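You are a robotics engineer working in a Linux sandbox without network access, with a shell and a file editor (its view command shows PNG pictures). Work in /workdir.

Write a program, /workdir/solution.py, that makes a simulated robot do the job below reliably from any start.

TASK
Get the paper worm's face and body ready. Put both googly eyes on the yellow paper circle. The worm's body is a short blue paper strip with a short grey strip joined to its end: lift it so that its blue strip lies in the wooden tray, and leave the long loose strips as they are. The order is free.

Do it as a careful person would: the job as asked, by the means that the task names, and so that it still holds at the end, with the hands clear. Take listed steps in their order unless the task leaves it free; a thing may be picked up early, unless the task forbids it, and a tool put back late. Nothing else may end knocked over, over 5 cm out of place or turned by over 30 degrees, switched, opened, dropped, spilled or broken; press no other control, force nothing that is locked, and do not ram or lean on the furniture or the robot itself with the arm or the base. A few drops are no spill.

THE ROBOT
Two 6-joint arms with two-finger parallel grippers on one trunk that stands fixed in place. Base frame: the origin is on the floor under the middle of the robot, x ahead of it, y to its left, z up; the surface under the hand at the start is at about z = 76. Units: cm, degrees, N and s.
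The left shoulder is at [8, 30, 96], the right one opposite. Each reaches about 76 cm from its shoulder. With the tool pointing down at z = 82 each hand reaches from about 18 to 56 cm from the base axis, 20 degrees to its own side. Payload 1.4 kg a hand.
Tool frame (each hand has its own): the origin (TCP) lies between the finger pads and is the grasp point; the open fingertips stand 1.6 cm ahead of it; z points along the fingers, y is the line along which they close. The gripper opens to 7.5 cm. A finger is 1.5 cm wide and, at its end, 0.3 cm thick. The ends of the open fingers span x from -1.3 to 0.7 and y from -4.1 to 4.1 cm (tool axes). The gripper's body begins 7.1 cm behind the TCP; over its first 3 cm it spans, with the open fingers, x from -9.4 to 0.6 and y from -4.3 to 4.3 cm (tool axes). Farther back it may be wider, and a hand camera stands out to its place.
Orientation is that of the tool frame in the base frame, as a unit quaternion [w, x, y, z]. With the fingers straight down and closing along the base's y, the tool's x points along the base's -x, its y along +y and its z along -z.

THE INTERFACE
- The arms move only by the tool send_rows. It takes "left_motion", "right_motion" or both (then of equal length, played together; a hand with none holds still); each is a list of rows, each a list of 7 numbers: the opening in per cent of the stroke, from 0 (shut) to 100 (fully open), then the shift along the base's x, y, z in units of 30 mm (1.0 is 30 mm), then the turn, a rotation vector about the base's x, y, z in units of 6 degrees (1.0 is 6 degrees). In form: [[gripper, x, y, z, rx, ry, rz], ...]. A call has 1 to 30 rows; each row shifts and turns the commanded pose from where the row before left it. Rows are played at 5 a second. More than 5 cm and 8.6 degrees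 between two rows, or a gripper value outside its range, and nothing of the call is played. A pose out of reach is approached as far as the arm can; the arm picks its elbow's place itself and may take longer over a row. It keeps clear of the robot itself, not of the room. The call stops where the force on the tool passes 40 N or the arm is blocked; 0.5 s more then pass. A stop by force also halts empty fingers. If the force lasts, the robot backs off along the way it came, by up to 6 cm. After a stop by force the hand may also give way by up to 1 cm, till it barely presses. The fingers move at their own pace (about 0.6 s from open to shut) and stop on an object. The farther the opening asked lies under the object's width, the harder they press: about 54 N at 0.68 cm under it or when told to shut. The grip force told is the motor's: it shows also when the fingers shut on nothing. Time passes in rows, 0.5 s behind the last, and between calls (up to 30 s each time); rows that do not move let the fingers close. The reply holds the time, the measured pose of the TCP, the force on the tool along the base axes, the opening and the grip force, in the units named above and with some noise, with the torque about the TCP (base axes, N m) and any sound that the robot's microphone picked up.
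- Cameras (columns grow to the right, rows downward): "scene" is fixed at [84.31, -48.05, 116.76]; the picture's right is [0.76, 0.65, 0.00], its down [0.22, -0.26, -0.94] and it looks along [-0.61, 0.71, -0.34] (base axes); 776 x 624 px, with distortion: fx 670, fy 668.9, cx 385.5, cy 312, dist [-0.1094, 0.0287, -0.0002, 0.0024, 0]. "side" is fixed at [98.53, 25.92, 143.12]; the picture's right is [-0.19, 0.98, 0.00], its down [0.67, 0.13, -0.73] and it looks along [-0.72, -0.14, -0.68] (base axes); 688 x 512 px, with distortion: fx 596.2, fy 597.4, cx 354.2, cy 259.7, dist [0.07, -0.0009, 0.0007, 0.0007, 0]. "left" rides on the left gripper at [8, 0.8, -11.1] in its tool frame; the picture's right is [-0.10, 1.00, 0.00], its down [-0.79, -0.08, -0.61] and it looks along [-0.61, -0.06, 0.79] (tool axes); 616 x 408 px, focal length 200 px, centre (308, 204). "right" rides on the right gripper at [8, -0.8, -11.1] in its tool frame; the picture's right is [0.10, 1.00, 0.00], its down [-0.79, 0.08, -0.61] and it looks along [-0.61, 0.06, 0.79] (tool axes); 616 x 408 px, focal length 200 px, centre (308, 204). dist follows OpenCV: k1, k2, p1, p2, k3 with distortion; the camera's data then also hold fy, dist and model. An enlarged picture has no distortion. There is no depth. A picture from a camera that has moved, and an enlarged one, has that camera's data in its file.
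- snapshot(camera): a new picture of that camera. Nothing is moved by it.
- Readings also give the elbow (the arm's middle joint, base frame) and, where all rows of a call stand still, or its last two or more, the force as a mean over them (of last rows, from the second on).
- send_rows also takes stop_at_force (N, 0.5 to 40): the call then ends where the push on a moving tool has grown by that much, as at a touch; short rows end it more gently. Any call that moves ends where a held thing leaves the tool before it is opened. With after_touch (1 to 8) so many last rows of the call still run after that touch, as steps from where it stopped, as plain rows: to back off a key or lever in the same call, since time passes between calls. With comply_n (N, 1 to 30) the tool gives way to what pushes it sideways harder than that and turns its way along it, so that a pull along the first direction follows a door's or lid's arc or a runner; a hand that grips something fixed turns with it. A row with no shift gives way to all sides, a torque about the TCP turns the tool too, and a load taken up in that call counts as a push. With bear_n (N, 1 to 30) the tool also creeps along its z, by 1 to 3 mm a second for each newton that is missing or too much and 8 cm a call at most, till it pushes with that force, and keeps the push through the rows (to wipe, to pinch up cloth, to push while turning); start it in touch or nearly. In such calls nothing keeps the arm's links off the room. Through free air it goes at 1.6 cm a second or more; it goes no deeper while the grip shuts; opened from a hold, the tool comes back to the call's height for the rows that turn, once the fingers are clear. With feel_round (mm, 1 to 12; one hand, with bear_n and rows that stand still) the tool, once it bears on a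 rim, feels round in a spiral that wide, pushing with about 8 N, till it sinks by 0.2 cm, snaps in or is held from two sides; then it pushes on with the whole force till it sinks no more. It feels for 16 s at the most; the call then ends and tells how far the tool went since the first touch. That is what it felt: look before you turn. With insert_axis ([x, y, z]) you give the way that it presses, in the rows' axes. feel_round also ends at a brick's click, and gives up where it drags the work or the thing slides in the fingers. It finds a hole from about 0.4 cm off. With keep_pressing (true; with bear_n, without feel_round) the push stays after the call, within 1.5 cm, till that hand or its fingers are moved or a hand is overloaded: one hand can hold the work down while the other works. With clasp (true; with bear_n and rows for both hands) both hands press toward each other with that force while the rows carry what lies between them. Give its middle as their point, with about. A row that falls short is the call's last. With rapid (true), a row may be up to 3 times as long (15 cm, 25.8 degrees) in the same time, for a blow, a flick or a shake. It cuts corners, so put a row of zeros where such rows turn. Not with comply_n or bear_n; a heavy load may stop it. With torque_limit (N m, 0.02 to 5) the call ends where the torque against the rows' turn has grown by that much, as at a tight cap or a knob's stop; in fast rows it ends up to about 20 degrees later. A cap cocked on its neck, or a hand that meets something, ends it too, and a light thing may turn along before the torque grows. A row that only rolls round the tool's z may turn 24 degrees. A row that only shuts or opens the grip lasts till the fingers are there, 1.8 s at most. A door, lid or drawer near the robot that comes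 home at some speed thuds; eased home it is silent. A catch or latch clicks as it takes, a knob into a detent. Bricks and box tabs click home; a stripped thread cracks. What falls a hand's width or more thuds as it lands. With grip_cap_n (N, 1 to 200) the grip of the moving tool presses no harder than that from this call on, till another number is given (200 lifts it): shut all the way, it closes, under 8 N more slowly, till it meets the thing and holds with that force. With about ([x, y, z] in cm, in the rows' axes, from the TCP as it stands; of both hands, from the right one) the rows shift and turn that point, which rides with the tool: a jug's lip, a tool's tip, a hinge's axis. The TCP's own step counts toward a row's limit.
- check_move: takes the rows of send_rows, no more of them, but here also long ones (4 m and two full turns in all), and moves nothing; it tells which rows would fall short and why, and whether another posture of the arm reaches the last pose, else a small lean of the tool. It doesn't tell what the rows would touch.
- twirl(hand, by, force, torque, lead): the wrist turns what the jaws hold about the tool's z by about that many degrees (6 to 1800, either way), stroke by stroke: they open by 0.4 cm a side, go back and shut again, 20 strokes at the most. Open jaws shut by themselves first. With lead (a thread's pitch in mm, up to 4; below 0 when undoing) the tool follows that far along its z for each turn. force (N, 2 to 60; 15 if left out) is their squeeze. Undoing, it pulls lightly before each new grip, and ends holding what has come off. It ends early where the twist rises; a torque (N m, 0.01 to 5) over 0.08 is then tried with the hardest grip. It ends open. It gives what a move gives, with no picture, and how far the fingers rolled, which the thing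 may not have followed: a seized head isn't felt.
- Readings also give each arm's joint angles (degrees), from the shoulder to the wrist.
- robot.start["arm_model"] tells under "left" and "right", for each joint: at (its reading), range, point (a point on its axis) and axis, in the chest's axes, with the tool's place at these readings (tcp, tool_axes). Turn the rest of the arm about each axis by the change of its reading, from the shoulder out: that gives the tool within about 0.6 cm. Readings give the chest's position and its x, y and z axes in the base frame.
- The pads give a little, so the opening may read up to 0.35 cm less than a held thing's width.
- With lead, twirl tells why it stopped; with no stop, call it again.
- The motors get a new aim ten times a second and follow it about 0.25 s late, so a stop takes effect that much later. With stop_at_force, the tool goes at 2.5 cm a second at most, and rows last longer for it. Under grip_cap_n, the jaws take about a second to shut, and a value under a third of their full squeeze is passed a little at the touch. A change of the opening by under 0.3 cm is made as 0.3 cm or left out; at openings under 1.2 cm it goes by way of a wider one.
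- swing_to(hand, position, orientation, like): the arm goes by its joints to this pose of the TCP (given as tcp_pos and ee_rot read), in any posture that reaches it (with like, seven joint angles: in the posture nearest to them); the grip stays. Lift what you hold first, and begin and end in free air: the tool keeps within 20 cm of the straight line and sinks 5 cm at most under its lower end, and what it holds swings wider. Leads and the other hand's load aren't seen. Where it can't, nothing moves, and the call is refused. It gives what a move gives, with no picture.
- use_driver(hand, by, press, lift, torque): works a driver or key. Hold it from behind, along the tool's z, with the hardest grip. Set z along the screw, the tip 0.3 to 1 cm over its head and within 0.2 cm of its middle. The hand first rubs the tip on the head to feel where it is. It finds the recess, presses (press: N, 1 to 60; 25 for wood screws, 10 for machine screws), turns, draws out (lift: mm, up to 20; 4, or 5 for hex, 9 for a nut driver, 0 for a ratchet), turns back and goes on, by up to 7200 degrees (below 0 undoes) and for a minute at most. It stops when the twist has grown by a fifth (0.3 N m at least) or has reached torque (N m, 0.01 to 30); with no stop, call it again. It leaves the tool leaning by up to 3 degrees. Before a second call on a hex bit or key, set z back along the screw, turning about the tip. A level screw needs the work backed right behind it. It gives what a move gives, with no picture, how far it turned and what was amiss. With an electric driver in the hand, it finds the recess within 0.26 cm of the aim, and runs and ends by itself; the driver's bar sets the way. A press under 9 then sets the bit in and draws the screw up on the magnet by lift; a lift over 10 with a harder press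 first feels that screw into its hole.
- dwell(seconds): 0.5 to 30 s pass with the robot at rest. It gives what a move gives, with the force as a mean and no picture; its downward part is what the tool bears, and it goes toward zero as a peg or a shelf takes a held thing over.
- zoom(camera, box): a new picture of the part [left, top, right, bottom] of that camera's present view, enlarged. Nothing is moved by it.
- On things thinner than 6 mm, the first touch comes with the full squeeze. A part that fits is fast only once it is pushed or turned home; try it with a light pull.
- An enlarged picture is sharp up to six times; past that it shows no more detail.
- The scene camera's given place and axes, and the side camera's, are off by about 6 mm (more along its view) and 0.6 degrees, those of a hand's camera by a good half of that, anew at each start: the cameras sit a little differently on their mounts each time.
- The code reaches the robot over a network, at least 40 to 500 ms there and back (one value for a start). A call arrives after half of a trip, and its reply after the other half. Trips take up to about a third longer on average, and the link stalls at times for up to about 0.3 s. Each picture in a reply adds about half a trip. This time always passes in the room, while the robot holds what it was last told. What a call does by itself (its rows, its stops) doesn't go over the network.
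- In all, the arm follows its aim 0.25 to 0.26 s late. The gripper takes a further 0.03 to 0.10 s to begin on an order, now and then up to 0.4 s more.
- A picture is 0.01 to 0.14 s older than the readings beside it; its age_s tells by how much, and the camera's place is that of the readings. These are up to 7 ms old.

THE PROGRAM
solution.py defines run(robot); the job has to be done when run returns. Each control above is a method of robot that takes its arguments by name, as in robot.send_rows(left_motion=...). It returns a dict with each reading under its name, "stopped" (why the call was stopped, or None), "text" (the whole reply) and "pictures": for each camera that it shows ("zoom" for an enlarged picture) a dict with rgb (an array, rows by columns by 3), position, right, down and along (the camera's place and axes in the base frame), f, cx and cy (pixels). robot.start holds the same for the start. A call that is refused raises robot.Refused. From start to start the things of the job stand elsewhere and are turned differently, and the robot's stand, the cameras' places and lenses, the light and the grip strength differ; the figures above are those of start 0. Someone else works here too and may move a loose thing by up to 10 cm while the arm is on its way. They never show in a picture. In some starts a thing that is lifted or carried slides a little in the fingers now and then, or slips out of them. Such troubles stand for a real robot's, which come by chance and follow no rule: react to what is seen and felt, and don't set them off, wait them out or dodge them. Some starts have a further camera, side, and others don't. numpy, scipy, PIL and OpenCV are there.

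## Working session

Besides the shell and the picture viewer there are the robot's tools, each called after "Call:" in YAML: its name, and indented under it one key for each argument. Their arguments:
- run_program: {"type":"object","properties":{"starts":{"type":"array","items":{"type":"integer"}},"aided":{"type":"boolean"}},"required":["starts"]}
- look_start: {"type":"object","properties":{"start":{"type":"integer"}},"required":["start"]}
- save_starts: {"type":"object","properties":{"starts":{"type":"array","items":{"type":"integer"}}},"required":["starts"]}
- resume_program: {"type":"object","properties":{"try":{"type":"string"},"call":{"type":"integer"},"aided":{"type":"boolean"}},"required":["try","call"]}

Start 0 reads:
t: 0.0
left_tcp_pos: [39.38, 30.19, 94.15]
left_ee_rot: [-0.002, 0.005, 1.0, 0.003]
left_wrist_force: [-0.5, 0.2, 0.1]
left_torque: [0.01, -0.01, -0.05]
left_gripper_width: 7.5
left_grasp_force: 0.1
left_joint angles: [0.0, 23.9, 0.0, 84.3, 72.0, 90.4, -0.6]
left_elbow: [18.69, 29.99, 120.13]
right_tcp_pos: [26.88, -5.21, 96.26]
right_ee_rot: [0.004, -0.001, 1.0, 0.001]
right_wrist_force: [0.5, 0.6, -0.5]
right_torque: [-0.01, -0.01, 0.01]
right_gripper_width: 7.5
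right_grasp_force: 0.1
right_joint angles: [44.6, 17.7, 0.0, 87.9, 73.9, 90.3, 44.5]
right_elbow: [13.09, -23.0, 121.19]
chest position: [-0.01, -0.01, 95.98]
chest axes: [[1.0, -0.0002, 0.0], [0.0002, 1.0, 0.0], [0.0, 0.0, 1.0]]
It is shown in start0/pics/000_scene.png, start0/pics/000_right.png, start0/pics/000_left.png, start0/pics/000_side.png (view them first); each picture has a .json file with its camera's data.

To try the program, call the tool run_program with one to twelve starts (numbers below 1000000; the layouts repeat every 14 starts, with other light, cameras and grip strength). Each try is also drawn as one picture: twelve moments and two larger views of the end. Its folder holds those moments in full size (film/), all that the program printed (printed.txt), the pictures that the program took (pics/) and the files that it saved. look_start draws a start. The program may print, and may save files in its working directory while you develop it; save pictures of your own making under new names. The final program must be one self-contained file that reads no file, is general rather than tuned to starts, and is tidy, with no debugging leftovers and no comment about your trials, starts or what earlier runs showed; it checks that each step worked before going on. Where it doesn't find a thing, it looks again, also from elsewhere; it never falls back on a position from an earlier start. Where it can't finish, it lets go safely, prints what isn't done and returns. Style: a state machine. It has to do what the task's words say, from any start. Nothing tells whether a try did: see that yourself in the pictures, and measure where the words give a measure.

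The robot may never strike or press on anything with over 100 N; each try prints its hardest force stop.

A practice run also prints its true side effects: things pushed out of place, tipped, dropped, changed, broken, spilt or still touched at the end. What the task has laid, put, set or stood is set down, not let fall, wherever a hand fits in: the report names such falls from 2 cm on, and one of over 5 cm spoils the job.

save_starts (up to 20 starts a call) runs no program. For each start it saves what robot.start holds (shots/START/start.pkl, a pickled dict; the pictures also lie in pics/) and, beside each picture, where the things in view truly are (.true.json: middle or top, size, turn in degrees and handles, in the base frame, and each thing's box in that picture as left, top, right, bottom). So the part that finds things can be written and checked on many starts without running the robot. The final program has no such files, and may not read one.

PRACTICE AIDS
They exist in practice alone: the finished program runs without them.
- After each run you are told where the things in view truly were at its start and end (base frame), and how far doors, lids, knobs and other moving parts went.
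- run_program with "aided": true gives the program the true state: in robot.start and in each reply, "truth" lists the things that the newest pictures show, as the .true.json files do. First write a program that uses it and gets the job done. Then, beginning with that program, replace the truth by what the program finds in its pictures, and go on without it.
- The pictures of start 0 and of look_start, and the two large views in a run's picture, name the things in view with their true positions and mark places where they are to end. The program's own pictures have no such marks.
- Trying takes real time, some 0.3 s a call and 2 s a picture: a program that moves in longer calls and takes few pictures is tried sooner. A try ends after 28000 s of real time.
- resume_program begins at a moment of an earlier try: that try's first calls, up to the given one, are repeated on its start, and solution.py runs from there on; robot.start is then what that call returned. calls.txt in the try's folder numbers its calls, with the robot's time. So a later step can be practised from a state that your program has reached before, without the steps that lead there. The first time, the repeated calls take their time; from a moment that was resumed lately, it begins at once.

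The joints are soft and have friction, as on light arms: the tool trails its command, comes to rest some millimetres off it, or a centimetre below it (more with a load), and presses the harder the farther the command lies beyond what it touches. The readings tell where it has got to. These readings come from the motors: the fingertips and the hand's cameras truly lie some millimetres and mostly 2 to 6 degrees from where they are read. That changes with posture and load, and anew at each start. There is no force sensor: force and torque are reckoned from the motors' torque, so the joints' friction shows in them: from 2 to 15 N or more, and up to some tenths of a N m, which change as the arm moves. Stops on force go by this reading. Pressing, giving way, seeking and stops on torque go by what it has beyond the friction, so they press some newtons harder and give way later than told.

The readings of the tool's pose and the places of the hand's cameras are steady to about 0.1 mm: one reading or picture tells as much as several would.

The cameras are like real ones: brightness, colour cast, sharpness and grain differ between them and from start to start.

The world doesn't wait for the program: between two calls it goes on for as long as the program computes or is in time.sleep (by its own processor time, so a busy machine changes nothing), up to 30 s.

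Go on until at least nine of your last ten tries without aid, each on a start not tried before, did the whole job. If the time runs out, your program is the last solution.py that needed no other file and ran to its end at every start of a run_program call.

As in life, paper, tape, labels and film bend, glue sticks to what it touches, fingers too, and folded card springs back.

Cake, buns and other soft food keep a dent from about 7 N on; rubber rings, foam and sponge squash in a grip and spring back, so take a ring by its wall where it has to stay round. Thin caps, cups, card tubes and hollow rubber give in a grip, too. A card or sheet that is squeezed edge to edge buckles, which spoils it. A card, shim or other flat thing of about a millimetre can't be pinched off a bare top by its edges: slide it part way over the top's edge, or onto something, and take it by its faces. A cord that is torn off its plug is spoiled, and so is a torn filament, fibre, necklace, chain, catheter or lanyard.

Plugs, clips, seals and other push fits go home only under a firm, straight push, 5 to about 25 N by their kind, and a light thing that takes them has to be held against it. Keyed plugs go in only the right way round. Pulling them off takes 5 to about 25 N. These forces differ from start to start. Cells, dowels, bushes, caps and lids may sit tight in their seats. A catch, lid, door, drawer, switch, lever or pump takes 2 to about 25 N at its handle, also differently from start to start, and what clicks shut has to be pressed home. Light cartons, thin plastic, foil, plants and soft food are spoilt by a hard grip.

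```bash
cd /workdir; ls -laR . | head -50; cat start0/pics/*.json; nproc; python3 -c "import cv2, scipy, numpy; print(cv2.__version__, scipy.__version__, numpy.__version__)"
```

```text
.:
total 16
drwxr-xr-x  4 agent agent 4096 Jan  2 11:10 .
drwxr-xr-x 22 root  root  4096 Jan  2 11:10 ..
drwxr-xr-x  2 agent agent 4096 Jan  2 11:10 pics
drwxr-xr-x  3 agent agent 4096 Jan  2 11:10 start0

./pics:
total 8
drwxr-xr-x 2 agent agent 4096 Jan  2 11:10 .
drwxr-xr-x 4 agent agent 4096 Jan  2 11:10 ..

./start0:
total 12
drwxr-xr-x 3 agent agent 4096 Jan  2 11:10 .
drwxr-xr-x 4 agent agent 4096 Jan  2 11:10 ..
drwxr-xr-x 2 agent agent 4096 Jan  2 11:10 pics

./start0/pics:
total 1712
drwxr-xr-x 2 agent agent   4096 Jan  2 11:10 .
drwxr-xr-x 3 agent agent   4096 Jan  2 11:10 ..
-rw-r--r-- 1 agent agent    191 Jan  1  1970 000_left.json
-rw-r--r-- 1 agent agent 398250 Jan  1  1970 000_left.png
-rw-r--r-- 1 agent agent    195 Jan  1  1970 000_right.json
-rw-r--r-- 1 agent agent 299424 Jan  1  1970 000_right.png
-rw-r--r-- 1 agent agent    275 Jan  1  1970 000_scene.json
-rw-r--r-- 1 agent agent 616515 Jan  1  1970 000_scene.png
-rw-r--r-- 1 agent agent    271 Jan  1  1970 000_side.json
-rw-r--r-- 1 agent agent 404084 Jan  1  1970 000_side.png
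{"position": [31.3, 30.94, 105.3], "right": [0.1086, 0.994, 0.0046], "down": [0.788, -0.0889, 0.6092], "along": [0.606, -0.0626, -0.793], "f": 200.3, "cx": 308.0, "cy": 204.0, "age_s": 0.125}{"position": [18.7, -6.07, 107.32], "right": [-0.0986, 0.9952, -0.0011], "down": [0.7816, 0.0781, 0.6189], "along": [0.616, 0.0602, -0.7855], "f": 200.3, "cx": 308.0, "cy": 204.0, "age_s": 0.113}{"position": [84.31, -48.05, 116.76], "right": [0.7579, 0.6524, 0.0], "down": [0.2239, -0.2601, -0.9392], "along": [-0.6128, 0.7118, -0.3432], "f": 670.0, "cx": 385.5, "cy": 312.0, "fy": 668.9, "dist": [-0.1094, 0.0287, -0.0002, 0.0024, 0], "model": "radial", "age_s": 0.114}{"position": [98.53, 25.92, 143.12], "right": [-0.1942, 0.981, 0.0], "down": [0.6675, 0.1321, -0.7328], "along": [-0.7189, -0.1423, -0.6804], "f": 596.2, "cx": 354.2, "cy": 259.7, "fy": 597.4, "dist": [0.07, -0.0009, 0.0007, 0.0007, 0], "model": "radial", "age_s": 0.126}2
4.12.0 1.16.1 2.3.5
```

View /workdir/start0/pics/000_scene.png

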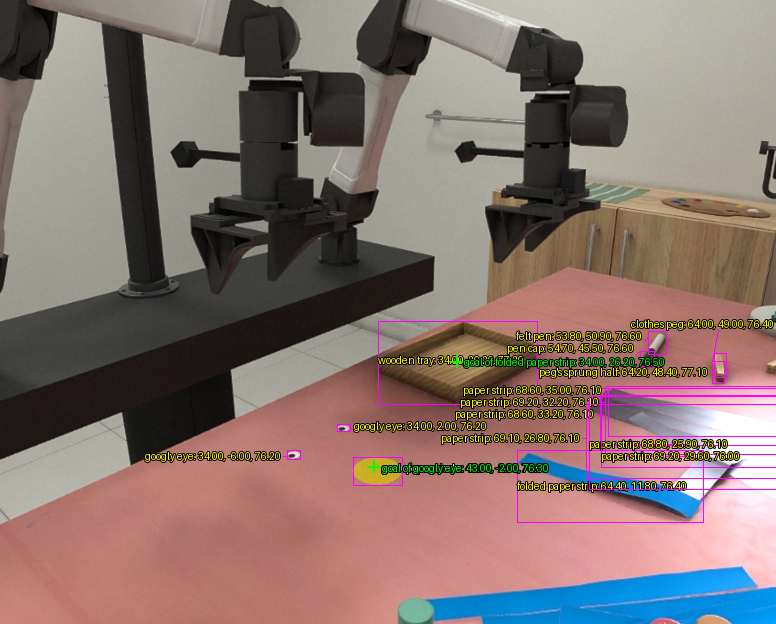

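View /workdir/start0/pics/000_right.png

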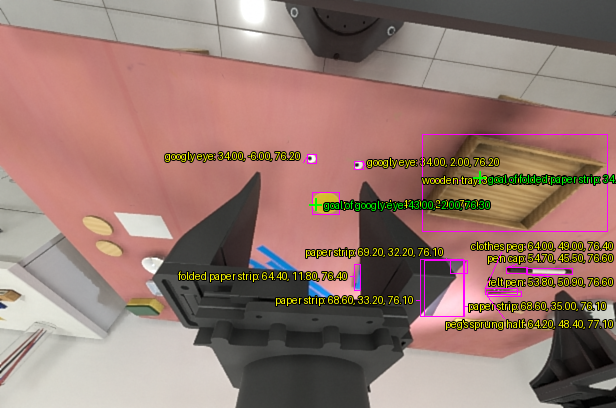

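View /workdir/start0/pics/000_left.png

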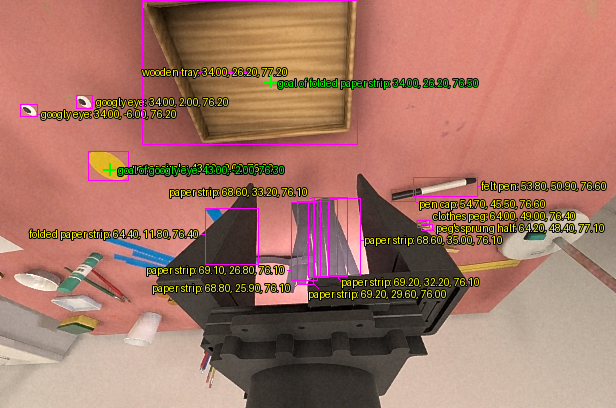

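View /workdir/start0/pics/000_side.png

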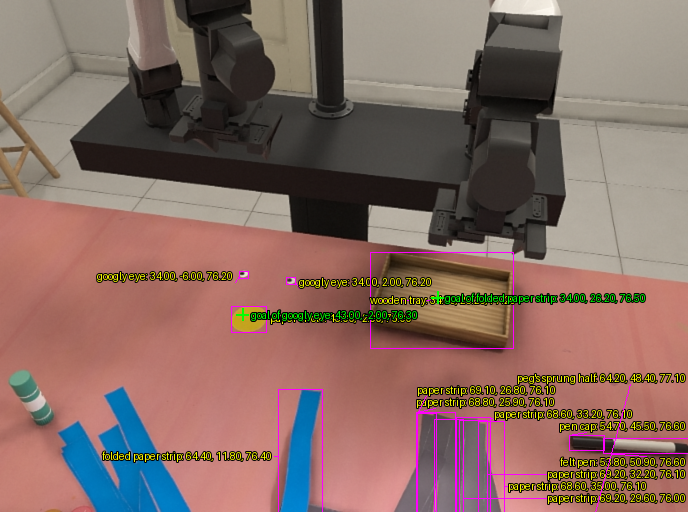

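Call:
save_starts:
  starts: [0,1,2,3,4,5,6,7,8,9,10,11,12,13,14,15,16,17,18,19]

```text
shots/0: start.pkl, pics/000_scene.true.json, pics/000_right.true.json, pics/000_left.true.json, pics/000_side.true.json
shots/1: start.pkl, pics/000_scene.true.json, pics/000_right.true.json, pics/000_left.true.json, pics/000_side.true.json
shots/2: start.pkl, pics/000_scene.true.json, pics/000_right.true.json, pics/000_left.true.json, pics/000_side.true.json
shots/3: start.pkl, pics/000_scene.true.json, pics/000_right.true.json, pics/000_left.true.json, pics/000_side.true.json
shots/4: start.pkl, pics/000_scene.true.json, pics/000_right.true.json, pics/000_left.true.json, pics/000_side.true.json
shots/5: start.pkl, pics/000_scene.true.json, pics/000_right.true.json, pics/000_left.true.json, pics/000_side.true.json
shots/6: start.pkl, pics/000_scene.true.json, pics/000_right.true.json, pics/000_left.true.json, pics/000_side.true.json
shots/7: start.pkl, pics/000_scene.true.json, pics/000_right.true.json, pics/000_left.true.json, pics/000_side.true.json
shots/8: start.pkl, pics/000_scene.true.json, pics/000_right.true.json, pics/000_left.true.json, pics/000_side.true.json
shots/9: start.pkl, pics/000_scene.true.json, pics/000_right.true.json, pics/000_left.true.json, pics/000_side.true.json
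shots/10: start.pkl, pics/000_scene.true.json, pics/000_right.true.json, pics/000_left.true.json, pics/000_side.true.json
shots/11: start.pkl, pics/000_scene.true.json, pics/000_right.true.json, pics/000_left.true.json, pics/000_side.true.json
shots/12: start.pkl, pics/000_scene.true.json, pics/000_right.true.json, pics/000_left.true.json, pics/000_side.true.json
shots/13: start.pkl, pics/000_scene.true.json, pics/000_right.true.json, pics/000_left.true.json, pics/000_side.true.json
shots/14: start.pkl, pics/000_scene.true.json, pics/000_right.true.json, pics/000_left.true.json, pics/000_side.true.json
shots/15: start.pkl, pics/000_scene.true.json, pics/000_right.true.json, pics/000_left.true.json, pics/000_side.true.json
shots/16: start.pkl, pics/000_scene.true.json, pics/000_right.true.json, pics/000_left.true.json, pics/000_side.true.json
shots/17: start.pkl, pics/000_scene.true.json, pics/000_right.true.json, pics/000_left.true.json, pics/000_side.true.json
shots/18: start.pkl, pics/000_scene.true.json, pics/000_right.true.json, pics/000_left.true.json, pics/000_side.true.json
shots/19: start.pkl, pics/000_scene.true.json, pics/000_right.true.json, pics/000_left.true.json, pics/000_side.true.json
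```

```bash
cd /workdir; ls -la shots/0/pics shots/1/pics; cat shots/0/pics/000_scene.true.json; echo; python3 -c "
import pickle,pprint
d=pickle.load(open('shots/0/start.pkl','rb'))
for k,v in d.items():
    if k=='pictures':
        for c,p in v.items(): print(c,{a:(b if a!='rgb' else b.shape) for a,b in p.items()})
    else: print(k,repr(v))
"
```

```text
shots/0/pics:
total 1724
drwxr-xr-x 2 agent agent   4096 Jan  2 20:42 .
drwxr-xr-x 3 agent agent   4096 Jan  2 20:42 ..
-rw-r--r-- 1 agent agent    191 Jan  1  1970 000_left.json
-rw-r--r-- 1 agent agent 399635 Jan  1  1970 000_left.png
-rw-r--r-- 1 agent agent   3775 Jan  1  1970 000_left.true.json
-rw-r--r-- 1 agent agent    195 Jan  1  1970 000_right.json
-rw-r--r-- 1 agent agent 292025 Jan  1  1970 000_right.png
-rw-r--r-- 1 agent agent   3696 Jan  1  1970 000_right.true.json
-rw-r--r-- 1 agent agent    275 Jan  1  1970 000_scene.json
-rw-r--r-- 1 agent agent 624535 Jan  1  1970 000_scene.png
-rw-r--r-- 1 agent agent   3783 Jan  1  1970 000_scene.true.json
-rw-r--r-- 1 agent agent    271 Jan  1  1970 000_side.json
-rw-r--r-- 1 agent agent 397561 Jan  1  1970 000_side.png
-rw-r--r-- 1 agent agent   3754 Jan  1  1970 000_side.true.json

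shots/1/pics:
total 1772
drwxr-xr-x 2 agent agent   4096 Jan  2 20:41 .
drwxr-xr-x 3 agent agent   4096 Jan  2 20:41 ..
-rw-r--r-- 1 agent agent    197 Jan  1  1970 000_left.json
-rw-r--r-- 1 agent agent 364742 Jan  1  1970 000_left.png
-rw-r--r-- 1 agent agent   3171 Jan  1  1970 000_left.true.json
-rw-r--r-- 1 agent agent    193 Jan  1  1970 000_right.json
-rw-r--r-- 1 agent agent 378111 Jan  1  1970 000_right.png
-rw-r--r-- 1 agent agent   3028 Jan  1  1970 000_right.true.json
-rw-r--r-- 1 agent agent    273 Jan  1  1970 000_scene.json
-rw-r--r-- 1 agent agent 607974 Jan  1  1970 000_scene.png
-rw-r--r-- 1 agent agent   3115 Jan  1  1970 000_scene.true.json
-rw-r--r-- 1 agent agent    271 Jan  1  1970 000_side.json
-rw-r--r-- 1 agent agent 413082 Jan  1  1970 000_side.png
-rw-r--r-- 1 agent agent   3173 Jan  1  1970 000_side.true.json
{"time_s": 0.0, "things": [{"name": "googly eye", "centre": [34.0, 2.0, 76.2], "size": [1.5, 1.5, 0.4], "yaw": -90.0, "tilt": 0, "foot_top_z": [76.0, 76.4], "box": [337, 424, 350, 431]}, {"name": "paper circle", "centre": [43.0, -2.0, 76.0], "corners": [[44.9, -0.1, 76.0], [41.1, -0.1, 76.0], [41.1, -3.9, 76.0], [44.9, -3.9, 76.0]], "top_z": 76.0, "own_corners": [[41.1, -0.1, 76.0], [41.1, -3.9, 76.0], [44.9, -3.9, 76.0], [44.9, -0.1, 76.0]], "lies_open": 1.0, "box": [353, 457, 402, 485]}, {"name": "googly eye", "centre": [34.0, -6.0, 76.2], "size": [1.5, 1.5, 0.4], "yaw": -90.0, "tilt": 0, "foot_top_z": [76.0, 76.4], "box": [287, 450, 300, 459]}, {"name": "folded paper strip", "centre": [64.4, 11.8, 76.4], "corners": [[72.0, 11.3, 76.2], [72.1, 14.5, 76.3], [53.6, 11.8, 76.1], [53.7, 9.1, 76.0]], "top_z": 76.9, "own_corners": [[53.7, 9.1, 76.0], [68.9, 11.1, 76.2], [72.1, 14.5, 76.3], [53.6, 11.8, 76.1]], "lies_open": 0.94, "box": [517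, 450, 703, 522]}, {"name": "wooden tray", "top": [34.0, 26.2, 76.5], "size": [18.4, 12.4], "yaw": 87.0}, {"name": "wooden tray", "centre": [34.0, 26.2, 77.2], "size": [20.0, 14.0, 2.5], "yaw": 87.0, "tilt": 0, "foot_top_z": [76.0, 78.5], "box": [378, 321, 537, 404]}, {"name": "pen cap", "centre": [54.7, 45.5, 76.6], "size": [1.3, 1.5, 3.6], "yaw": -171.0, "tilt": 90, "foot_top_z": [75.6, 77.6], "box": [640, 351, 654, 366]}, {"name": "felt pen", "centre": [53.8, 50.9, 76.6], "size": [1.2, 1.2, 12.5], "yaw": -171.0, "tilt": 90, "foot_top_z": [75.8, 77.5], "box": [648, 331, 666, 354]}, {"name": "paper strip", "centre": [68.6, 33.2, 76.1], "corners": [[83.6, 33.6, 76.0], [83.0, 36.2, 76.1], [53.7, 32.5, 76.1], [54.2, 29.9, 76.3]], "top_z": 76.3, "own_corners": [[83.0, 36.2, 76.1], [53.7, 32.5, 76.1], [54.2, 29.9, 76.3], [83.6, 33.6, 76.0]], "lies_open": 1.0, "box": [600, 388, 784, 445]}, {"name": "paper strip", "centre": [69.2, 32.2, 76.1], "corners": [[84.1, 30.9, 76.1], [84.0, 33.1, 76.1], [54.3, 33.5, 76.2], [54.3, 31.0, 76.2]], "top_z": 76.2, "own_corners": [[84.0, 33.1, 76.1], [54.3, 33.5, 76.2], [54.3, 31.0, 76.2], [84.1, 30.9, 76.1]], "lies_open": 1.0, "box": [605, 386, 784, 454]}, {"name": "paper strip", "centre": [68.8, 25.9, 76.1], "corners": [[83.7, 24.6, 76.2], [54.4, 29.6, 76.2], [53.9, 26.9, 76.1], [83.2, 22.1, 76.1]], "top_z": 76.2, "own_corners": [[83.7, 24.6, 76.2], [54.4, 29.6, 76.2], [53.9, 26.9, 76.1], [83.2, 22.1, 76.1]], "lies_open": 1.0, "box": [589, 396, 784, 489]}, {"name": "paper strip", "centre": [68.6, 35.0, 76.1], "corners": [[83.1, 37.2, 76.1], [82.4, 39.8, 76.1], [54.0, 32.7, 76.1], [54.7, 30.2, 76.0]], "top_z": 76.2, "own_corners": [[82.4, 39.8, 76.1], [54.0, 32.7, 76.1], [54.7, 30.2, 76.0], [83.1, 37.2, 76.1]], "lies_open": 1.0, "box": [608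, 388, 784, 436]}, {"name": "paper strip", "centre": [69.1, 26.8, 76.1], "corners": [[84.0, 25.6, 76.2], [84.0, 27.8, 76.3], [54.3, 28.1, 76.1], [54.3, 25.5, 76.1]], "top_z": 76.3, "own_corners": [[84.0, 27.8, 76.3], [54.3, 28.1, 76.1], [54.3, 25.5, 76.1], [84.0, 25.6, 76.2]], "lies_open": 1.0, "box": [586, 404, 784, 478]}, {"name": "paper strip", "centre": [69.2, 29.6, 76.0], "corners": [[84.0, 28.1, 76.1], [84.1, 30.7, 76.1], [54.3, 30.9, 76.1], [54.3, 28.3, 76.1]], "top_z": 76.1, "own_corners": [[84.1, 30.7, 76.1], [54.3, 30.9, 76.1], [54.3, 28.3, 76.1], [84.0, 28.1, 76.1]], "lies_open": 1.0, "box": [601, 395, 784, 467]}, {"name": "peg's sprung half", "centre": [64.2, 48.4, 77.1], "handles": [[63.1, 51.6, 77.3]], "moves": "turns", "axis": [-0.94, -0.34, 0.0], "pivot": [64.1, 48.7, 76.7], "now": -0.0, "shut_open": [0.0, 14.0], "box": [714, 353, 726, 377]}, {"name": "clothes peg", "centre": [64.0, 49.0, 76.4], "size": [7.2, 1.0, 0.9], "yaw": -70.0, "tilt": 0, "foot_top_z": [76.0, 76.9], "box": [712, 361, 724, 383]}]}
stopped None
text 't: 0.0\nleft_tcp_pos: [39.38, 30.19, 94.15]\nleft_ee_rot: [-0.002, 0.005, 1.0, 0.003]\nleft_wrist_force: [-0.5, 0.2, 0.1]\nleft_torque: [0.01, -0.01, -0.05]\nleft_gripper_width: 7.5\nleft_grasp_force: 0.1\nleft_joint angles: [0.0, 23.9, 0.0, 84.3, 72.0, 90.4, -0.6]\nleft_elbow: [18.69, 29.99, 120.13]\nright_tcp_pos: [26.88, -5.21, 96.26]\nright_ee_rot: [0.004, -0.001, 1.0, 0.001]\nright_wrist_force: [0.5, 0.6, -0.5]\nright_torque: [-0.01, -0.01, 0.01]\nright_gripper_width: 7.5\nright_grasp_force: 0.1\nright_joint angles: [44.6, 17.7, 0.0, 87.9, 73.9, 90.3, 44.5]\nright_elbow: [13.09, -23.0, 121.19]\nchest position: [-0.01, -0.01, 95.98]\nchest axes: [[1.0, -0.0002, 0.0], [0.0002, 1.0, 0.0], [0.0, 0.0, 1.0]]'
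t 0.0
left_tcp_pos [39.38, 30.19, 94.15]
left_ee_rot [-0.002, 0.005, 1.0, 0.003]
left_wrist_force [-0.5, 0.2, 0.1]
left_torque [0.01, -0.01, -0.05]
left_gripper_width 7.5
left_grasp_force 0.1
left_joint angles [0.0, 23.9, 0.0, 84.3, 72.0, 90.4, -0.6]
left_elbow [18.69, 29.99, 120.13]
right_tcp_pos [26.88, -5.21, 96.26]
right_ee_rot [0.004, -0.001, 1.0, 0.001]
right_wrist_force [0.5, 0.6, -0.5]
right_torque [-0.01, -0.01, 0.01]
right_gripper_width 7.5
right_grasp_force 0.1
right_joint angles [44.6, 17.7, 0.0, 87.9, 73.9, 90.3, 44.5]
right_elbow [13.09, -23.0, 121.19]
chest position [-0.01, -0.01, 95.98]
chest axes [[1.0, -0.0002, 0.0], [0.0002, 1.0, 0.0], [0.0, 0.0, 1.0]]
scene {'position': array([ 84.31, -48.05, 116.76]), 'right': array([0.7579, 0.6524, 0.    ]), 'down': array([ 0.2239, -0.2601, -0.9392]), 'along': array([-0.6128,  0.7118, -0.3432]), 'f': 670.0, 'cx': 385.5, 'cy': 312.0, 'fy': 668.9, 'dist': array([-0.1094,  0.0287, -0.0002,  0.0024,  0.    ]), 'model': 'radial', 'age_s': 0.114, 'rgb': (624, 776, 3)}
right {'position': array([ 18.7 ,  -6.07, 107.32]), 'right': array([-0.0986,  0.9952, -0.0011]), 'down': array([0.7816, 0.0781, 0.6189]), 'along': array([ 0.616 ,  0.0602, -0.7855]), 'f': 200.3, 'cx': 308.0, 'cy': 204.0, 'age_s': 0.113, 'rgb': (408, 616, 3)}
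left {'position': array([ 31.3 ,  30.94, 105.3 ]), 'right': array([0.1086, 0.994 , 0.0046]), 'down': array([ 0.788 , -0.0889,  0.6092]), 'along': array([ 0.606 , -0.0626, -0.793 ]), 'f': 200.3, 'cx': 308.0, 'cy': 204.0, 'age_s': 0.125, 'rgb': (408, 616, 3)}
side {'position': array([ 98.53,  25.92, 143.12]), 'right': array([-0.1942,  0.981 ,  0.    ]), 'down': array([ 0.6675,  0.1321, -0.7328]), 'along': array([-0.7189, -0.1423, -0.6804]), 'f': 596.2, 'cx': 354.2, 'cy': 259.7, 'fy': 597.4, 'dist': array([ 0.07  , -0.0009,  0.0007,  0.0007,  0.    ]), 'model': 'radial', 'age_s': 0.126, 'rgb': (512, 688, 3)}
arm_model {'left': {'at': [-0.04, 23.93, 0.0, 84.27, 71.97, 90.41, -0.63], 'range': [[-148.0, 173.0], [-88.0, 118.0], [0.0, 0.0], [2.0, 175.0], [-88.0, 88.0], [2.0, 178.0], [-118.0, 118.0]], 'point': [[6.0, 30.0, -4.09], [8.0, 30.0, 0.0], [8.0, 30.0, 0.0], [18.71, 30.01, 24.13], [43.86, 30.02, 22.18], [47.78, 30.03, 14.77], [43.82, 30.05, 11.25]], 'axis': [[0.0, 0.0, -1.0], [-0.0006, 1.0, 0.0], [0.0, 0.0, 0.0], [-0.0006, 1.0, 0.0], [-0.0006, 1.0, 0.0], [1.0, 0.0006, -0.0029], [0.0029, -0.0071, 1.0]], 'slides': [False, False, False, False, False, False, False], 'tcp': [39.39, 30.19, -1.84], 'tool_axes': [[-0.9999, 0.0103, 0.0029], [0.0103, 0.9999, 0.0071], [-0.0029, 0.0071, -1.0]]}, 'right': {'at': [44.6, 17.69, 0.0, 87.94, 73.91, 90.28, 44.49], 'range': [[-148.0, 173.0], [-88.0, 118.0], [0.0, 0.0], [2.0, 175.0], [-88.0, 88.0], [2.0, 178.0], [-118.0, 118.0]], 'point': [[6.0, -30.0, -4.09], [7.42, -28.59, 0.0], [7.42, -28.59, 0.0], [13.13, -22.96, 25.15], [31.08, -5.26, 24.33], [33.94, -2.45, 16.96], [31.16, -5.21, 13.4]], 'axis': [[0.0, 0.0, 1.0], [-0.7022, 0.712, 0.0], [0.0, 0.0, 0.0], [-0.7022, 0.712, 0.0], [-0.7022, 0.712, 0.0], [-0.712, -0.7021, -0.0081], [0.0092, 0.0022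, -1.0]], 'slides': [False, False, False, False, False, False, False], 'tcp': [26.88, -5.19, 0.26], 'tool_axes': [[-1.0, -0.0018, -0.0093], [-0.0018, 1.0, 0.0021], [0.0092, 0.0022, -1.0]]}}
```

```bash
cd /workdir; cat > summ.py <<'E'
import json,pickle,glob,sys
import numpy as np, cv2
for s in range(20):
    d=pickle.load(open(f'shots/{s}/start.pkl','rb'))
    print('==',s,d['left_tcp_pos'],d['right_tcp_pos'],d['chest position'],[k for k in ['scene','side','left','right'] if k in d or k in d.get('pictures',{})], 'scene',d['pictures']['scene']['position'] if 'pictures' in d else d['scene']['position'])
    seen={}
    for f in glob.glob(f'shots/{s}/pics/*.true.json'):
        for t in json.load(open(f))['things']:
            seen[(t['name'],str(t.get('centre',t.get('top'))))]=t
    for (n,c),t in sorted(seen.items()):
        if n in('googly eye','paper circle','wooden tray','folded paper strip'):
            print('  ',n,c,t.get('size',''),t.get('yaw',''),t.get('tilt',''),t.get('own_corners','') if n!='paper circle' else np.linalg.norm(np.subtract(*t['corners'][:2])),t.get('top_z',''))
    print('   others',[(n,c) for n,c in sorted(seen) if n not in ('googly eye','paper circle','wooden tray','folded paper strip','paper strip')])
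E
python3 summ.py; python3 -c "
import pickle
d=pickle.load(open('shots/0/start.pkl','rb')); print(d.keys())"
```

```text
== 0 [39.38, 30.19, 94.15] [26.88, -5.21, 96.26] [-0.01, -0.01, 95.98] ['scene', 'side', 'left', 'right'] scene [ 84.31 -48.05 116.76]
   folded paper strip [64.4, 11.8, 76.4]    [[53.7, 9.1, 76.0], [68.9, 11.1, 76.2], [72.1, 14.5, 76.3], [53.6, 11.8, 76.1]] 76.9
   googly eye [34.0, -6.0, 76.2] [1.5, 1.5, 0.4] -90.0 0  
   googly eye [34.0, 2.0, 76.2] [1.5, 1.5, 0.4] -90.0 0  
   paper circle [43.0, -2.0, 76.0]    3.799999999999997 76.0
   wooden tray [34.0, 26.2, 76.5] [18.4, 12.4] 87.0   
   wooden tray [34.0, 26.2, 77.2] [20.0, 14.0, 2.5] 87.0 0  
   others [('clothes peg', '[64.0, 49.0, 76.4]'), ('felt pen', '[53.8, 50.9, 76.6]'), ("peg's sprung half", '[64.2, 48.4, 77.1]'), ('pen cap', '[54.7, 45.5, 76.6]')]
== 1 [29.66, 15.38, 101.76] [26.74, -5.47, 98.09] [0.01, -0.01, 96.02] ['scene', 'side', 'left', 'right'] scene [ 89.59 -36.93 118.99]
   folded paper strip [59.4, 11.8, 76.4]    [[48.7, 9.1, 76.0], [63.9, 11.1, 76.2], [67.1, 14.5, 76.3], [48.6, 11.8, 76.1]] 76.9
   folded paper strip [66.0, 18.8, 76.5]    [[65.7, 27.1, 76.3], [63.8, 10.9, 76.2], [66.8, 14.5, 76.3], [69.1, 29.4, 76.1]] 77.4
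   googly eye [29.0, -6.0, 76.2] [1.5, 1.5, 0.4] -90.0 0  
   googly eye [29.0, 2.0, 76.2] [1.5, 1.5, 0.4] -90.0 0  
   paper circle [38.0, -2.0, 76.0]    3.799999999999997 76.0
   wooden tray [37.1, 18.4, 76.5] [18.4, 12.4] -3.0   
   wooden tray [37.1, 18.4, 77.2] [20.0, 14.0, 2.5] -3.0 0  
   others [('glue cap', '[59.0, -22.0, 83.4]'), ('glue stick', '[59.0, -22.0, 80.3]'), ('glue stick knob', '[59.0, -22.0, 76.6]'), ('pen cap', '[49.7, 45.5, 76.6]')]
== 2 [34.25, 26.51, 97.96] [27.02, -2.95, 94.19] [0.01, -0.0, 96.0] ['scene', 'side', 'left', 'right'] scene [ 78.91 -47.69 113.33]
   folded paper strip [59.4, 16.8, 76.4]    [[48.7, 14.1, 76.0], [63.9, 16.1, 76.2], [67.1, 19.5, 76.3], [48.6, 16.8, 76.1]] 76.9
   folded paper strip [66.0, 23.8, 76.5]    [[65.7, 32.1, 76.3], [63.8, 15.9, 76.2], [66.8, 19.5, 76.3], [69.1, 34.4, 76.1]] 77.4
   googly eye [29.0, -1.0, 76.2] [1.5, 1.5, 0.4] -90.0 0  
   googly eye [29.0, 7.0, 76.2] [1.5, 1.5, 0.4] -90.0 0  
   paper circle [38.0, 3.0, 76.0]    3.799999999999997 76.0
   wooden tray [28.8, 21.6, 76.5] [18.4, 12.4] 92.0   
   wooden tray [28.8, 21.6, 77.2] [20.0, 14.0, 2.5] 92.0 0  
   others [('glue cap', '[59.0, -17.0, 83.4]'), ('glue stick', '[59.0, -17.0, 80.3]'), ('glue stick knob', '[59.0, -17.0, 76.6]'), ('pen cap', '[49.7, 50.5, 76.6]')]
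== 3 [38.83, 33.6, 94.46] [32.34, -8.37, 94.21] [0.02, -0.01, 95.97] ['scene', 'side', 'left', 'right'] scene [ 94.06 -34.22 107.46]
   folded paper strip [59.4, 16.8, 76.4]    [[48.7, 14.1, 76.0], [63.9, 16.1, 76.2], [67.1, 19.5, 76.3], [48.6, 16.8, 76.1]] 76.9
   googly eye [29.0, -1.0, 76.2] [1.5, 1.5, 0.4] -90.0 0  
   googly eye [29.0, 7.0, 76.2] [1.5, 1.5, 0.4] -90.0 0  
   paper circle [38.0, 3.0, 76.0]    3.799999999999997 76.0
   wooden tray [30.0, 21.3, 76.5] [18.4, 12.4] 93.0   
   wooden tray [30.0, 21.3, 77.2] [20.0, 14.0, 2.5] 93.0 0  
   others [('felt pen', '[48.8, 55.9, 76.6]'), ('glue cap', '[59.0, -17.0, 83.4]'), ('glue stick', '[59.0, -17.0, 80.3]'), ('pen cap', '[49.7, 50.5, 76.6]')]
== 4 [34.63, 27.87, 94.05] [31.65, -10.19, 94.16] [-0.01, -0.01, 96.01] ['scene', 'side', 'left', 'right'] scene [ 44.91 -66.68 106.14]
   folded paper strip [69.4, 16.8, 76.4]    [[58.7, 14.1, 76.0], [73.9, 16.1, 76.2], [77.1, 19.5, 76.3], [58.6, 16.8, 76.1]] 76.9
   googly eye [39.0, -1.0, 76.2] [1.5, 1.5, 0.4] -90.0 0  
   googly eye [39.0, 7.0, 76.2] [1.5, 1.5, 0.4] -90.0 0  
   paper circle [48.0, 3.0, 76.0]    3.799999999999997 76.0
   wooden tray [47.0, 19.4, 76.5] [18.4, 12.4] -165.0   
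   wooden tray [47.0, 19.4, 77.2] [20.0, 14.0, 2.5] -165.0 0  
   others [('felt pen', '[58.8, 55.9, 76.6]'), ('glue cap', '[69.0, -17.0, 83.4]'), ('glue stick', '[69.0, -17.0, 80.3]'), ('glue stick knob', '[69.0, -17.0, 76.6]'), ('pen cap', '[59.6, 50.5, 76.6]')]
== 5 [30.43, 25.17, 94.08] [27.19, -2.94, 94.16] [0.0, 0.01, 96.01] ['scene', 'side', 'left', 'right'] scene [ 84.49  -9.28 145.79]
   folded paper strip [59.4, 21.8, 76.4]    [[48.7, 19.1, 76.0], [63.9, 21.1, 76.2], [67.1, 24.5, 76.3], [48.6, 21.8, 76.1]] 76.9
   folded paper strip [66.0, 28.8, 76.5]    [[65.7, 37.1, 76.3], [63.8, 20.9, 76.2], [66.8, 24.5, 76.3], [69.1, 39.4, 76.1]] 77.4
   googly eye [29.0, 12.0, 76.2] [1.5, 1.5, 0.4] -90.0 0  
   googly eye [29.0, 4.0, 76.2] [1.5, 1.5, 0.4] -90.0 0  
   paper circle [38.0, 8.0, 76.0]    3.799999999999997 76.0
   wooden tray [36.1, 25.2, 76.5] [18.4, 12.4] 170.0   
   wooden tray [36.1, 25.2, 77.2] [20.0, 14.0, 2.5] 170.0 0  
   others [('glue cap', '[59.0, -12.0, 83.4]'), ('glue stick', '[59.0, -12.0, 80.3]'), ('glue stick knob', '[59.0, -12.0, 76.6]'), ('paper slip', '[51.5, -32.0, 76.0]'), ('pen cap', '[49.7, 55.5, 76.6]')]
== 6 [28.97, 16.76, 99.97] [32.4, -7.9, 94.17] [-0.0, -0.01, 96.0] ['scene', 'side', 'left', 'right'] scene [ 89.55  70.51 111.34]
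   folded paper strip [69.4, 11.8, 76.4]    [[58.7, 9.1, 76.0], [73.9, 11.1, 76.2], [77.1, 14.4, 76.3], [58.6, 11.8, 76.1]] 76.9
   googly eye [39.0, -6.0, 76.2] [1.5, 1.5, 0.4] -90.0 0  
   googly eye [39.0, 2.0, 76.2] [1.5, 1.5, 0.4] -90.0 0  
   paper circle [48.0, -2.0, 76.0]    3.799999999999997 76.0
   wooden tray [47.3, 23.2, 76.5] [18.4, 12.4] -178.0   
   wooden tray [47.3, 23.2, 77.2] [20.0, 14.0, 2.5] -178.0 0  
   others [('glue cap', '[69.0, -22.0, 83.4]'), ('glue stick', '[69.0, -22.0, 80.3]'), ('glue stick knob', '[69.0, -22.0, 76.6]')]
== 7 [29.75, 15.56, 100.85] [34.59, -18.7, 94.13] [-0.01, -0.02, 95.99] ['scene', 'side', 'left', 'right'] scene [100.02 -25.35 132.92]
   folded paper strip [69.4, 6.8, 76.4]    [[58.7, 4.1, 76.0], [73.9, 6.1, 76.2], [77.1, 9.4, 76.3], [58.6, 6.8, 76.1]] 76.9
   googly eye [39.0, -11.0, 76.2] [1.5, 1.5, 0.4] -90.0 0  
   googly eye [39.0, -3.0, 76.2] [1.5, 1.5, 0.4] -90.0 0  
   paper circle [48.0, -7.0, 76.0]    3.799999999999997 76.0
   wooden tray [46.0, 14.5, 76.5] [18.4, 12.4] 67.0   
   wooden tray [46.0, 14.5, 77.2] [20.0, 14.0, 2.5] 67.0 0  
   others [('glue cap', '[69.0, -27.0, 83.4]'), ('glue stick', '[69.0, -27.0, 80.3]'), ('glue stick knob', '[69.0, -27.0, 76.6]'), ('paper slip', '[61.5, -47.0, 76.0]')]
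== 8 [34.43, 34.73, 94.14] [27.21, 0.19, 94.18] [-0.0, 0.0, 96.02] ['scene', 'side', 'left', 'right'] scene [-10.65  82.34 114.6 ]
   folded paper strip [64.4, 21.8, 76.4]    [[53.7, 19.1, 76.0], [68.9, 21.1, 76.2], [72.1, 24.5, 76.3], [53.6, 21.8, 76.1]] 76.9
   folded paper strip [71.0, 28.8, 76.5]    [[70.7, 37.1, 76.3], [68.8, 20.9, 76.2], [71.8, 24.5, 76.3], [74.1, 39.4, 76.1]] 77.4
   googly eye [34.0, 12.0, 76.2] [1.5, 1.5, 0.4] -90.0 0  
   googly eye [34.0, 4.0, 76.2] [1.5, 1.5, 0.4] -90.0 0  
   paper circle [43.0, 8.0, 76.0]    3.799999999999997 76.0
   wooden tray [42.2, 37.1, 76.5] [18.4, 12.4] 9.0   
   wooden tray [42.2, 37.1, 77.2] [20.0, 14.0, 2.5] 9.0 0  
   others [('felt pen', '[53.8, 60.9, 76.6]'), ('glue cap', '[64.0, -12.0, 83.4]'), ('pen cap', '[54.7, 55.5, 76.6]')]
== 9 [23.47, 31.53, 97.77] [27.05, 2.67, 94.25] [0.01, 0.01, 95.99] ['scene', 'side', 'left', 'right'] scene [ 28.96 -59.49 109.21]
   folded paper strip [54.4, 26.8, 76.4]    [[43.7, 24.1, 76.0], [58.9, 26.1, 76.2], [62.1, 29.5, 76.3], [43.6, 26.8, 76.1]] 76.9
   googly eye [24.0, 17.0, 76.2] [1.5, 1.5, 0.4] -90.0 0  
   googly eye [24.0, 9.0, 76.2] [1.5, 1.5, 0.4] -90.0 0  
   paper circle [33.0, 13.0, 76.0]    3.799999999999997 76.0
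   wooden tray [32.9, 28.4, 76.5] [18.4, 12.4] -84.0   
   wooden tray [32.9, 28.4, 77.2] [20.0, 14.0, 2.5] -84.0 0  
   others [('glue cap', '[54.0, -7.0, 83.4]'), ('glue stick', '[54.0, -7.0, 80.3]'), ('glue stick knob', '[54.0, -7.0, 76.6]'), ('jar cap', '[66.3, 6.4, 79.4]'), ('jar cap', '[67.1, 3.4, 79.4]'), ('paper slip', '[46.5, -27.0, 76.0]'), ('pen cap', '[44.7, 60.5, 76.6]')]
== 10 [33.0, 31.28, 94.21] [26.79, -4.29, 94.24] [-0.01, -0.01, 96.0] ['scene', 'side', 'left', 'right'] scene [ 73.85 -50.03 116.01]
   folded paper strip [59.4, 16.8, 76.4]    [[48.7, 14.1, 76.0], [63.9, 16.1, 76.2], [67.1, 19.5, 76.3], [48.6, 16.8, 76.1]] 76.9
   googly eye [29.0, -1.0, 76.2] [1.5, 1.5, 0.4] -90.0 0  
   googly eye [29.0, 7.0, 76.2] [1.5, 1.5, 0.4] -90.0 0  
   paper circle [38.0, 3.0, 76.0]    3.799999999999997 76.0
   wooden tray [38.4, 31.1, 76.5] [18.4, 12.4] -85.0   
   wooden tray [38.4, 31.1, 77.2] [20.0, 14.0, 2.5] -85.0 0  
   others [('felt pen', '[48.8, 55.9, 76.6]'), ('glue cap', '[59.0, -17.0, 83.4]'), ('glue stick', '[59.0, -17.0, 80.3]'), ('pen cap', '[49.7, 50.5, 76.6]')]
== 11 [39.9, 29.28, 94.17] [27.05, -3.07, 94.21] [-0.0, 0.0, 96.01] ['scene', 'side', 'left', 'right'] scene [ 36.7  -59.96 121.7 ]
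   folded paper strip [69.4, 16.8, 76.4]    [[58.7, 14.1, 76.0], [73.9, 16.1, 76.2], [77.1, 19.4, 76.3], [58.6, 16.8, 76.1]] 76.9
   folded paper strip [76.0, 23.8, 76.5]    [[75.7, 32.1, 76.3], [73.8, 15.9, 76.2], [76.8, 19.5, 76.3], [79.1, 34.4, 76.1]] 77.4
   googly eye [39.0, -1.0, 76.2] [1.5, 1.5, 0.4] -90.0 0  
   googly eye [39.0, 7.0, 76.2] [1.5, 1.5, 0.4] -90.0 0  
   paper circle [48.0, 3.0, 76.0]    3.799999999999997 76.0
   wooden tray [47.0, 20.9, 76.5] [18.4, 12.4] 101.0   
   wooden tray [47.0, 20.9, 77.2] [20.0, 14.0, 2.5] 101.0 0  
   others [('felt pen', '[58.8, 55.9, 76.6]'), ("peg's sprung half", '[69.2, 53.4, 77.1]'), ('pen cap', '[59.7, 50.5, 76.6]')]
== 12 [32.39, 22.9, 101.13] [26.61, -6.37, 99.32] [0.0, -0.01, 96.01] ['scene', 'side', 'left', 'right'] scene [ 91.38 -36.8  114.68]
   folded paper strip [59.4, 11.8, 76.4]    [[48.7, 9.1, 76.0], [63.9, 11.1, 76.2], [67.1, 14.5, 76.3], [48.6, 11.8, 76.1]] 76.9
   googly eye [29.0, -6.0, 76.2] [1.5, 1.5, 0.4] -90.0 0  
   googly eye [29.0, 2.0, 76.2] [1.5, 1.5, 0.4] -90.0 0  
   paper circle [38.0, -2.0, 76.0]    3.799999999999997 76.0
   wooden tray [32.1, 23.3, 76.5] [18.4, 12.4] 96.0   
   wooden tray [32.1, 23.3, 77.2] [20.0, 14.0, 2.5] 96.0 0  
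   others [('felt pen', '[48.8, 50.9, 76.6]'), ('glue cap', '[59.0, -22.0, 83.4]'), ('glue stick', '[59.0, -22.0, 80.3]'), ('pen cap', '[49.7, 45.5, 76.6]')]
== 13 [36.02, 16.07, 94.14] [35.37, -17.56, 94.17] [-0.02, -0.0, 96.01] ['scene', 'side', 'left', 'right'] scene [ 24.46 -68.22 115.06]
   folded paper strip [59.4, 6.8, 76.4]    [[48.7, 4.1, 76.0], [63.9, 6.1, 76.2], [67.1, 9.5, 76.3], [48.6, 6.8, 76.1]] 76.9
   folded paper strip [66.0, 13.8, 76.5]    [[65.7, 22.1, 76.3], [63.8, 5.9, 76.2], [66.8, 9.5, 76.3], [69.1, 24.4, 76.1]] 77.4
   googly eye [29.0, -11.0, 76.2] [1.5, 1.5, 0.4] -90.0 0  
   googly eye [29.0, -3.0, 76.2] [1.5, 1.5, 0.4] -90.0 0  
   paper circle [38.0, -7.0, 76.0]    3.799999999999997 76.0
   wooden tray [34.1, 21.8, 76.5] [18.4, 12.4] 137.0   
   wooden tray [34.1, 21.8, 77.2] [20.0, 14.0, 2.5] 137.0 0  
   others [('glue cap', '[59.0, -27.0, 83.4]'), ('glue stick', '[59.0, -27.0, 80.3]'), ('glue stick knob', '[59.0, -27.0, 76.6]'), ('pen cap', '[49.7, 40.5, 76.6]')]
== 14 [33.69, 20.26, 97.01] [32.39, -7.7, 94.18] [0.02, 0.01, 96.01] ['scene', 'side', 'left', 'right'] scene [ 19.24 -64.9  106.98]
   folded paper strip [64.4, 11.8, 76.4]    [[53.7, 9.1, 76.0], [68.9, 11.1, 76.2], [72.1, 14.5, 76.3], [53.6, 11.8, 76.1]] 76.9
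   folded paper strip [71.0, 18.8, 76.5]    [[70.7, 27.1, 76.3], [68.8, 10.9, 76.2], [71.8, 14.5, 76.3], [74.1, 29.4, 76.1]] 77.4
   googly eye [34.0, -6.0, 76.2] [1.5, 1.5, 0.4] -90.0 0  
   googly eye [34.0, 2.0, 76.2] [1.5, 1.5, 0.4] -90.0 0  
   paper circle [43.0, -2.0, 76.0]    3.799999999999997 76.0
   wooden tray [34.0, 26.2, 76.5] [18.4, 12.4] 88.0   
   wooden tray [34.0, 26.2, 77.2] [20.0, 14.0, 2.5] 88.0 0  
   others [('glue cap', '[64.0, -22.0, 83.4]'), ('glue stick', '[64.0, -22.0, 80.3]'), ('glue stick knob', '[64.0, -22.0, 76.6]'), ('pen cap', '[54.6, 45.5, 76.6]')]
== 15 [32.63, 21.94, 94.11] [25.71, -8.61, 99.95] [-0.01, -0.01, 96.01] ['scene', 'side', 'left', 'right'] scene [ 3.0000e-02 -6.0560e+01  1.1175e+02]
   folded paper strip [59.4, 11.8, 76.4]    [[48.7, 9.1, 76.0], [63.9, 11.1, 76.2], [67.1, 14.5, 76.3], [48.6, 11.8, 76.1]] 76.9
   folded paper strip [66.0, 18.8, 76.5]    [[65.7, 27.1, 76.3], [63.8, 10.9, 76.2], [66.8, 14.5, 76.3], [69.1, 29.4, 76.1]] 77.4
   googly eye [29.0, -6.0, 76.2] [1.5, 1.5, 0.4] -90.0 0  
   googly eye [29.0, 2.0, 76.2] [1.5, 1.5, 0.4] -90.0 0  
   paper circle [38.0, -2.0, 76.0]    3.799999999999997 76.0
   wooden tray [37.1, 18.4, 76.5] [18.4, 12.4] -3.0   
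   wooden tray [37.1, 18.4, 77.2] [20.0, 14.0, 2.5] -3.0 0  
   others [('felt pen', '[48.8, 50.9, 76.6]'), ('glue cap', '[59.0, -22.0, 83.4]'), ('pen cap', '[49.7, 45.5, 76.6]')]
== 16 [30.96, 24.54, 100.59] [26.96, -4.7, 94.15] [-0.0, -0.01, 96.0] ['scene', 'side', 'left', 'right'] scene [ 31.17 -65.4  107.37]
   folded paper strip [59.4, 16.8, 76.4]    [[48.7, 14.1, 76.0], [63.9, 16.1, 76.2], [67.1, 19.5, 76.3], [48.6, 16.8, 76.1]] 76.9
   folded paper strip [66.0, 23.8, 76.5]    [[65.7, 32.1, 76.3], [63.8, 15.9, 76.2], [66.8, 19.5, 76.3], [69.1, 34.4, 76.1]] 77.4
   googly eye [29.0, -1.0, 76.2] [1.5, 1.5, 0.4] -90.0 0  
   googly eye [29.0, 7.0, 76.2] [1.5, 1.5, 0.4] -90.0 0  
   paper circle [38.0, 3.0, 76.0]    3.799999999999997 76.0
   wooden tray [28.8, 21.6, 76.5] [18.4, 12.4] 92.0   
   wooden tray [28.8, 21.6, 77.2] [20.0, 14.0, 2.5] 92.0 0  
   others [('glue cap', '[59.0, -17.0, 83.4]'), ('glue stick', '[59.0, -17.0, 80.3]'), ('glue stick knob', '[59.0, -17.0, 76.6]'), ('pen cap', '[49.6, 50.5, 76.6]')]
== 17 [30.94, 24.29, 98.97] [26.77, -6.69, 98.93] [-0.02, 0.02, 96.03] ['scene', 'side', 'left', 'right'] scene [ 67.46 -16.86 156.32]
   folded paper strip [59.4, 16.8, 76.4]    [[48.7, 14.1, 76.0], [63.9, 16.1, 76.2], [67.1, 19.5, 76.3], [48.6, 16.8, 76.1]] 76.9
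   folded paper strip [66.0, 23.8, 76.5]    [[65.7, 32.1, 76.3], [63.8, 15.9, 76.2], [66.8, 19.5, 76.3], [69.1, 34.4, 76.1]] 77.4
   googly eye [29.0, -1.0, 76.2] [1.5, 1.5, 0.4] -90.0 0  
   googly eye [29.0, 7.0, 76.2] [1.5, 1.5, 0.4] -90.0 0  
   paper circle [38.0, 3.0, 76.0]    3.799999999999997 76.0
   wooden tray [30.0, 21.3, 76.5] [18.4, 12.4] 93.0   
   wooden tray [30.0, 21.3, 77.2] [20.0, 14.0, 2.5] 93.0 0  
   others [('glue cap', '[59.0, -17.0, 83.4]'), ('glue stick', '[59.0, -17.0, 80.3]'), ('glue stick knob', '[59.0, -17.0, 76.6]'), ('pen cap', '[49.7, 50.5, 76.6]')]
== 18 [32.52, 22.19, 100.96] [27.07, -3.8, 97.01] [0.01, -0.01, 95.99] ['scene', 'side', 'left', 'right'] scene [ 22.7  -58.67 120.47]
   folded paper strip [69.4, 16.8, 76.4]    [[58.7, 14.1, 76.0], [73.9, 16.1, 76.2], [77.1, 19.5, 76.3], [58.6, 16.8, 76.1]] 76.9
   googly eye [39.0, -1.0, 76.2] [1.5, 1.5, 0.4] -90.0 0  
   googly eye [39.0, 7.0, 76.2] [1.5, 1.5, 0.4] -90.0 0  
   paper circle [48.0, 3.0, 76.0]    3.799999999999997 76.0
   wooden tray [47.0, 19.4, 76.5] [18.4, 12.4] -165.0   
   wooden tray [47.0, 19.4, 77.2] [20.0, 14.0, 2.5] -165.0 0  
   others []
== 19 [28.77, 31.87, 100.11] [27.12, 1.13, 97.21] [-0.02, -0.0, 96.0] ['scene', 'side', 'left', 'right'] scene [ 40.19 -62.33 107.6 ]
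   folded paper strip [59.4, 21.8, 76.4]    [[48.7, 19.1, 76.0], [63.9, 21.1, 76.2], [67.1, 24.5, 76.3], [48.6, 21.8, 76.1]] 76.9
   googly eye [29.0, 12.0, 76.2] [1.5, 1.5, 0.4] -90.0 0  
   googly eye [29.0, 4.0, 76.2] [1.5, 1.5, 0.4] -90.0 0  
   paper circle [38.0, 8.0, 76.0]    3.799999999999997 76.0
   wooden tray [36.1, 25.2, 76.5] [18.4, 12.4] 170.0   
   wooden tray [36.1, 25.2, 77.2] [20.0, 14.0, 2.5] 170.0 0  
   others [('felt pen', '[48.8, 60.9, 76.6]'), ('glue cap', '[59.0, -12.0, 83.4]'), ('glue stick', '[59.0, -12.0, 80.3]'), ('glue stick knob', '[59.0, -12.0, 76.6]'), ('pen cap', '[49.6, 55.5, 76.6]')]
dict_keys(['stopped', 'text', 't', 'left_tcp_pos', 'left_ee_rot', 'left_wrist_force', 'left_torque', 'left_gripper_width', 'left_grasp_force', 'left_joint angles', 'left_elbow', 'right_tcp_pos', 'right_ee_rot', 'right_wrist_force', 'right_torque', 'right_gripper_width', 'right_grasp_force', 'right_joint angles', 'right_elbow', 'chest position', 'chest axes', 'pictures', 'arm_model'])
```

```bash
cd /workdir; cat > mont.py <<'E'
import sys,cv2,numpy as np
def mont(files,out,cols,w,labels=None):
    ims=[]
    for i,f in enumerate(files):
        im=cv2.imread(f) if isinstance(f,str) else f
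        if im is None: im=np.zeros((int(w*.75),w,3),np.uint8)
        im=cv2.resize(im,(w,int(im.shape[0]*w/im.shape[1])),interpolation=cv2.INTER_AREA if w<im.shape[1] else cv2.INTER_CUBIC)
        cv2.putText(im,labels[i] if labels else str(i),(4,16),0,0.5,(0,255,255),1)
        ims.append(im)
    h=max(i.shape[0] for i in ims)
    ims=[np.pad(i,((0,h-i.shape[0]),(0,0),(0,0))) for i in ims]
    while len(ims)%cols: ims.append(np.zeros_like(ims[0]))
    cv2.imwrite(out,np.vstack([np.hstack(ims[i:i+cols]) for i in range(0,len(ims),cols)]))
if __name__=='__main__':
    fs=sys.argv[4:]
    mont(fs,sys.argv[1],int(sys.argv[2]),int(sys.argv[3]),[f[-28:] for f in fs])
E
mkdir -p v; python3 mont.py v/a.png 3 640 shots/{0,1,2,3,4,5}/pics/000_scene.png; python3 mont.py v/b.png 3 640 shots/{6,7,8,9,10,11,12,13,14}/pics/000_scene.png
```

```text
(no output)
```

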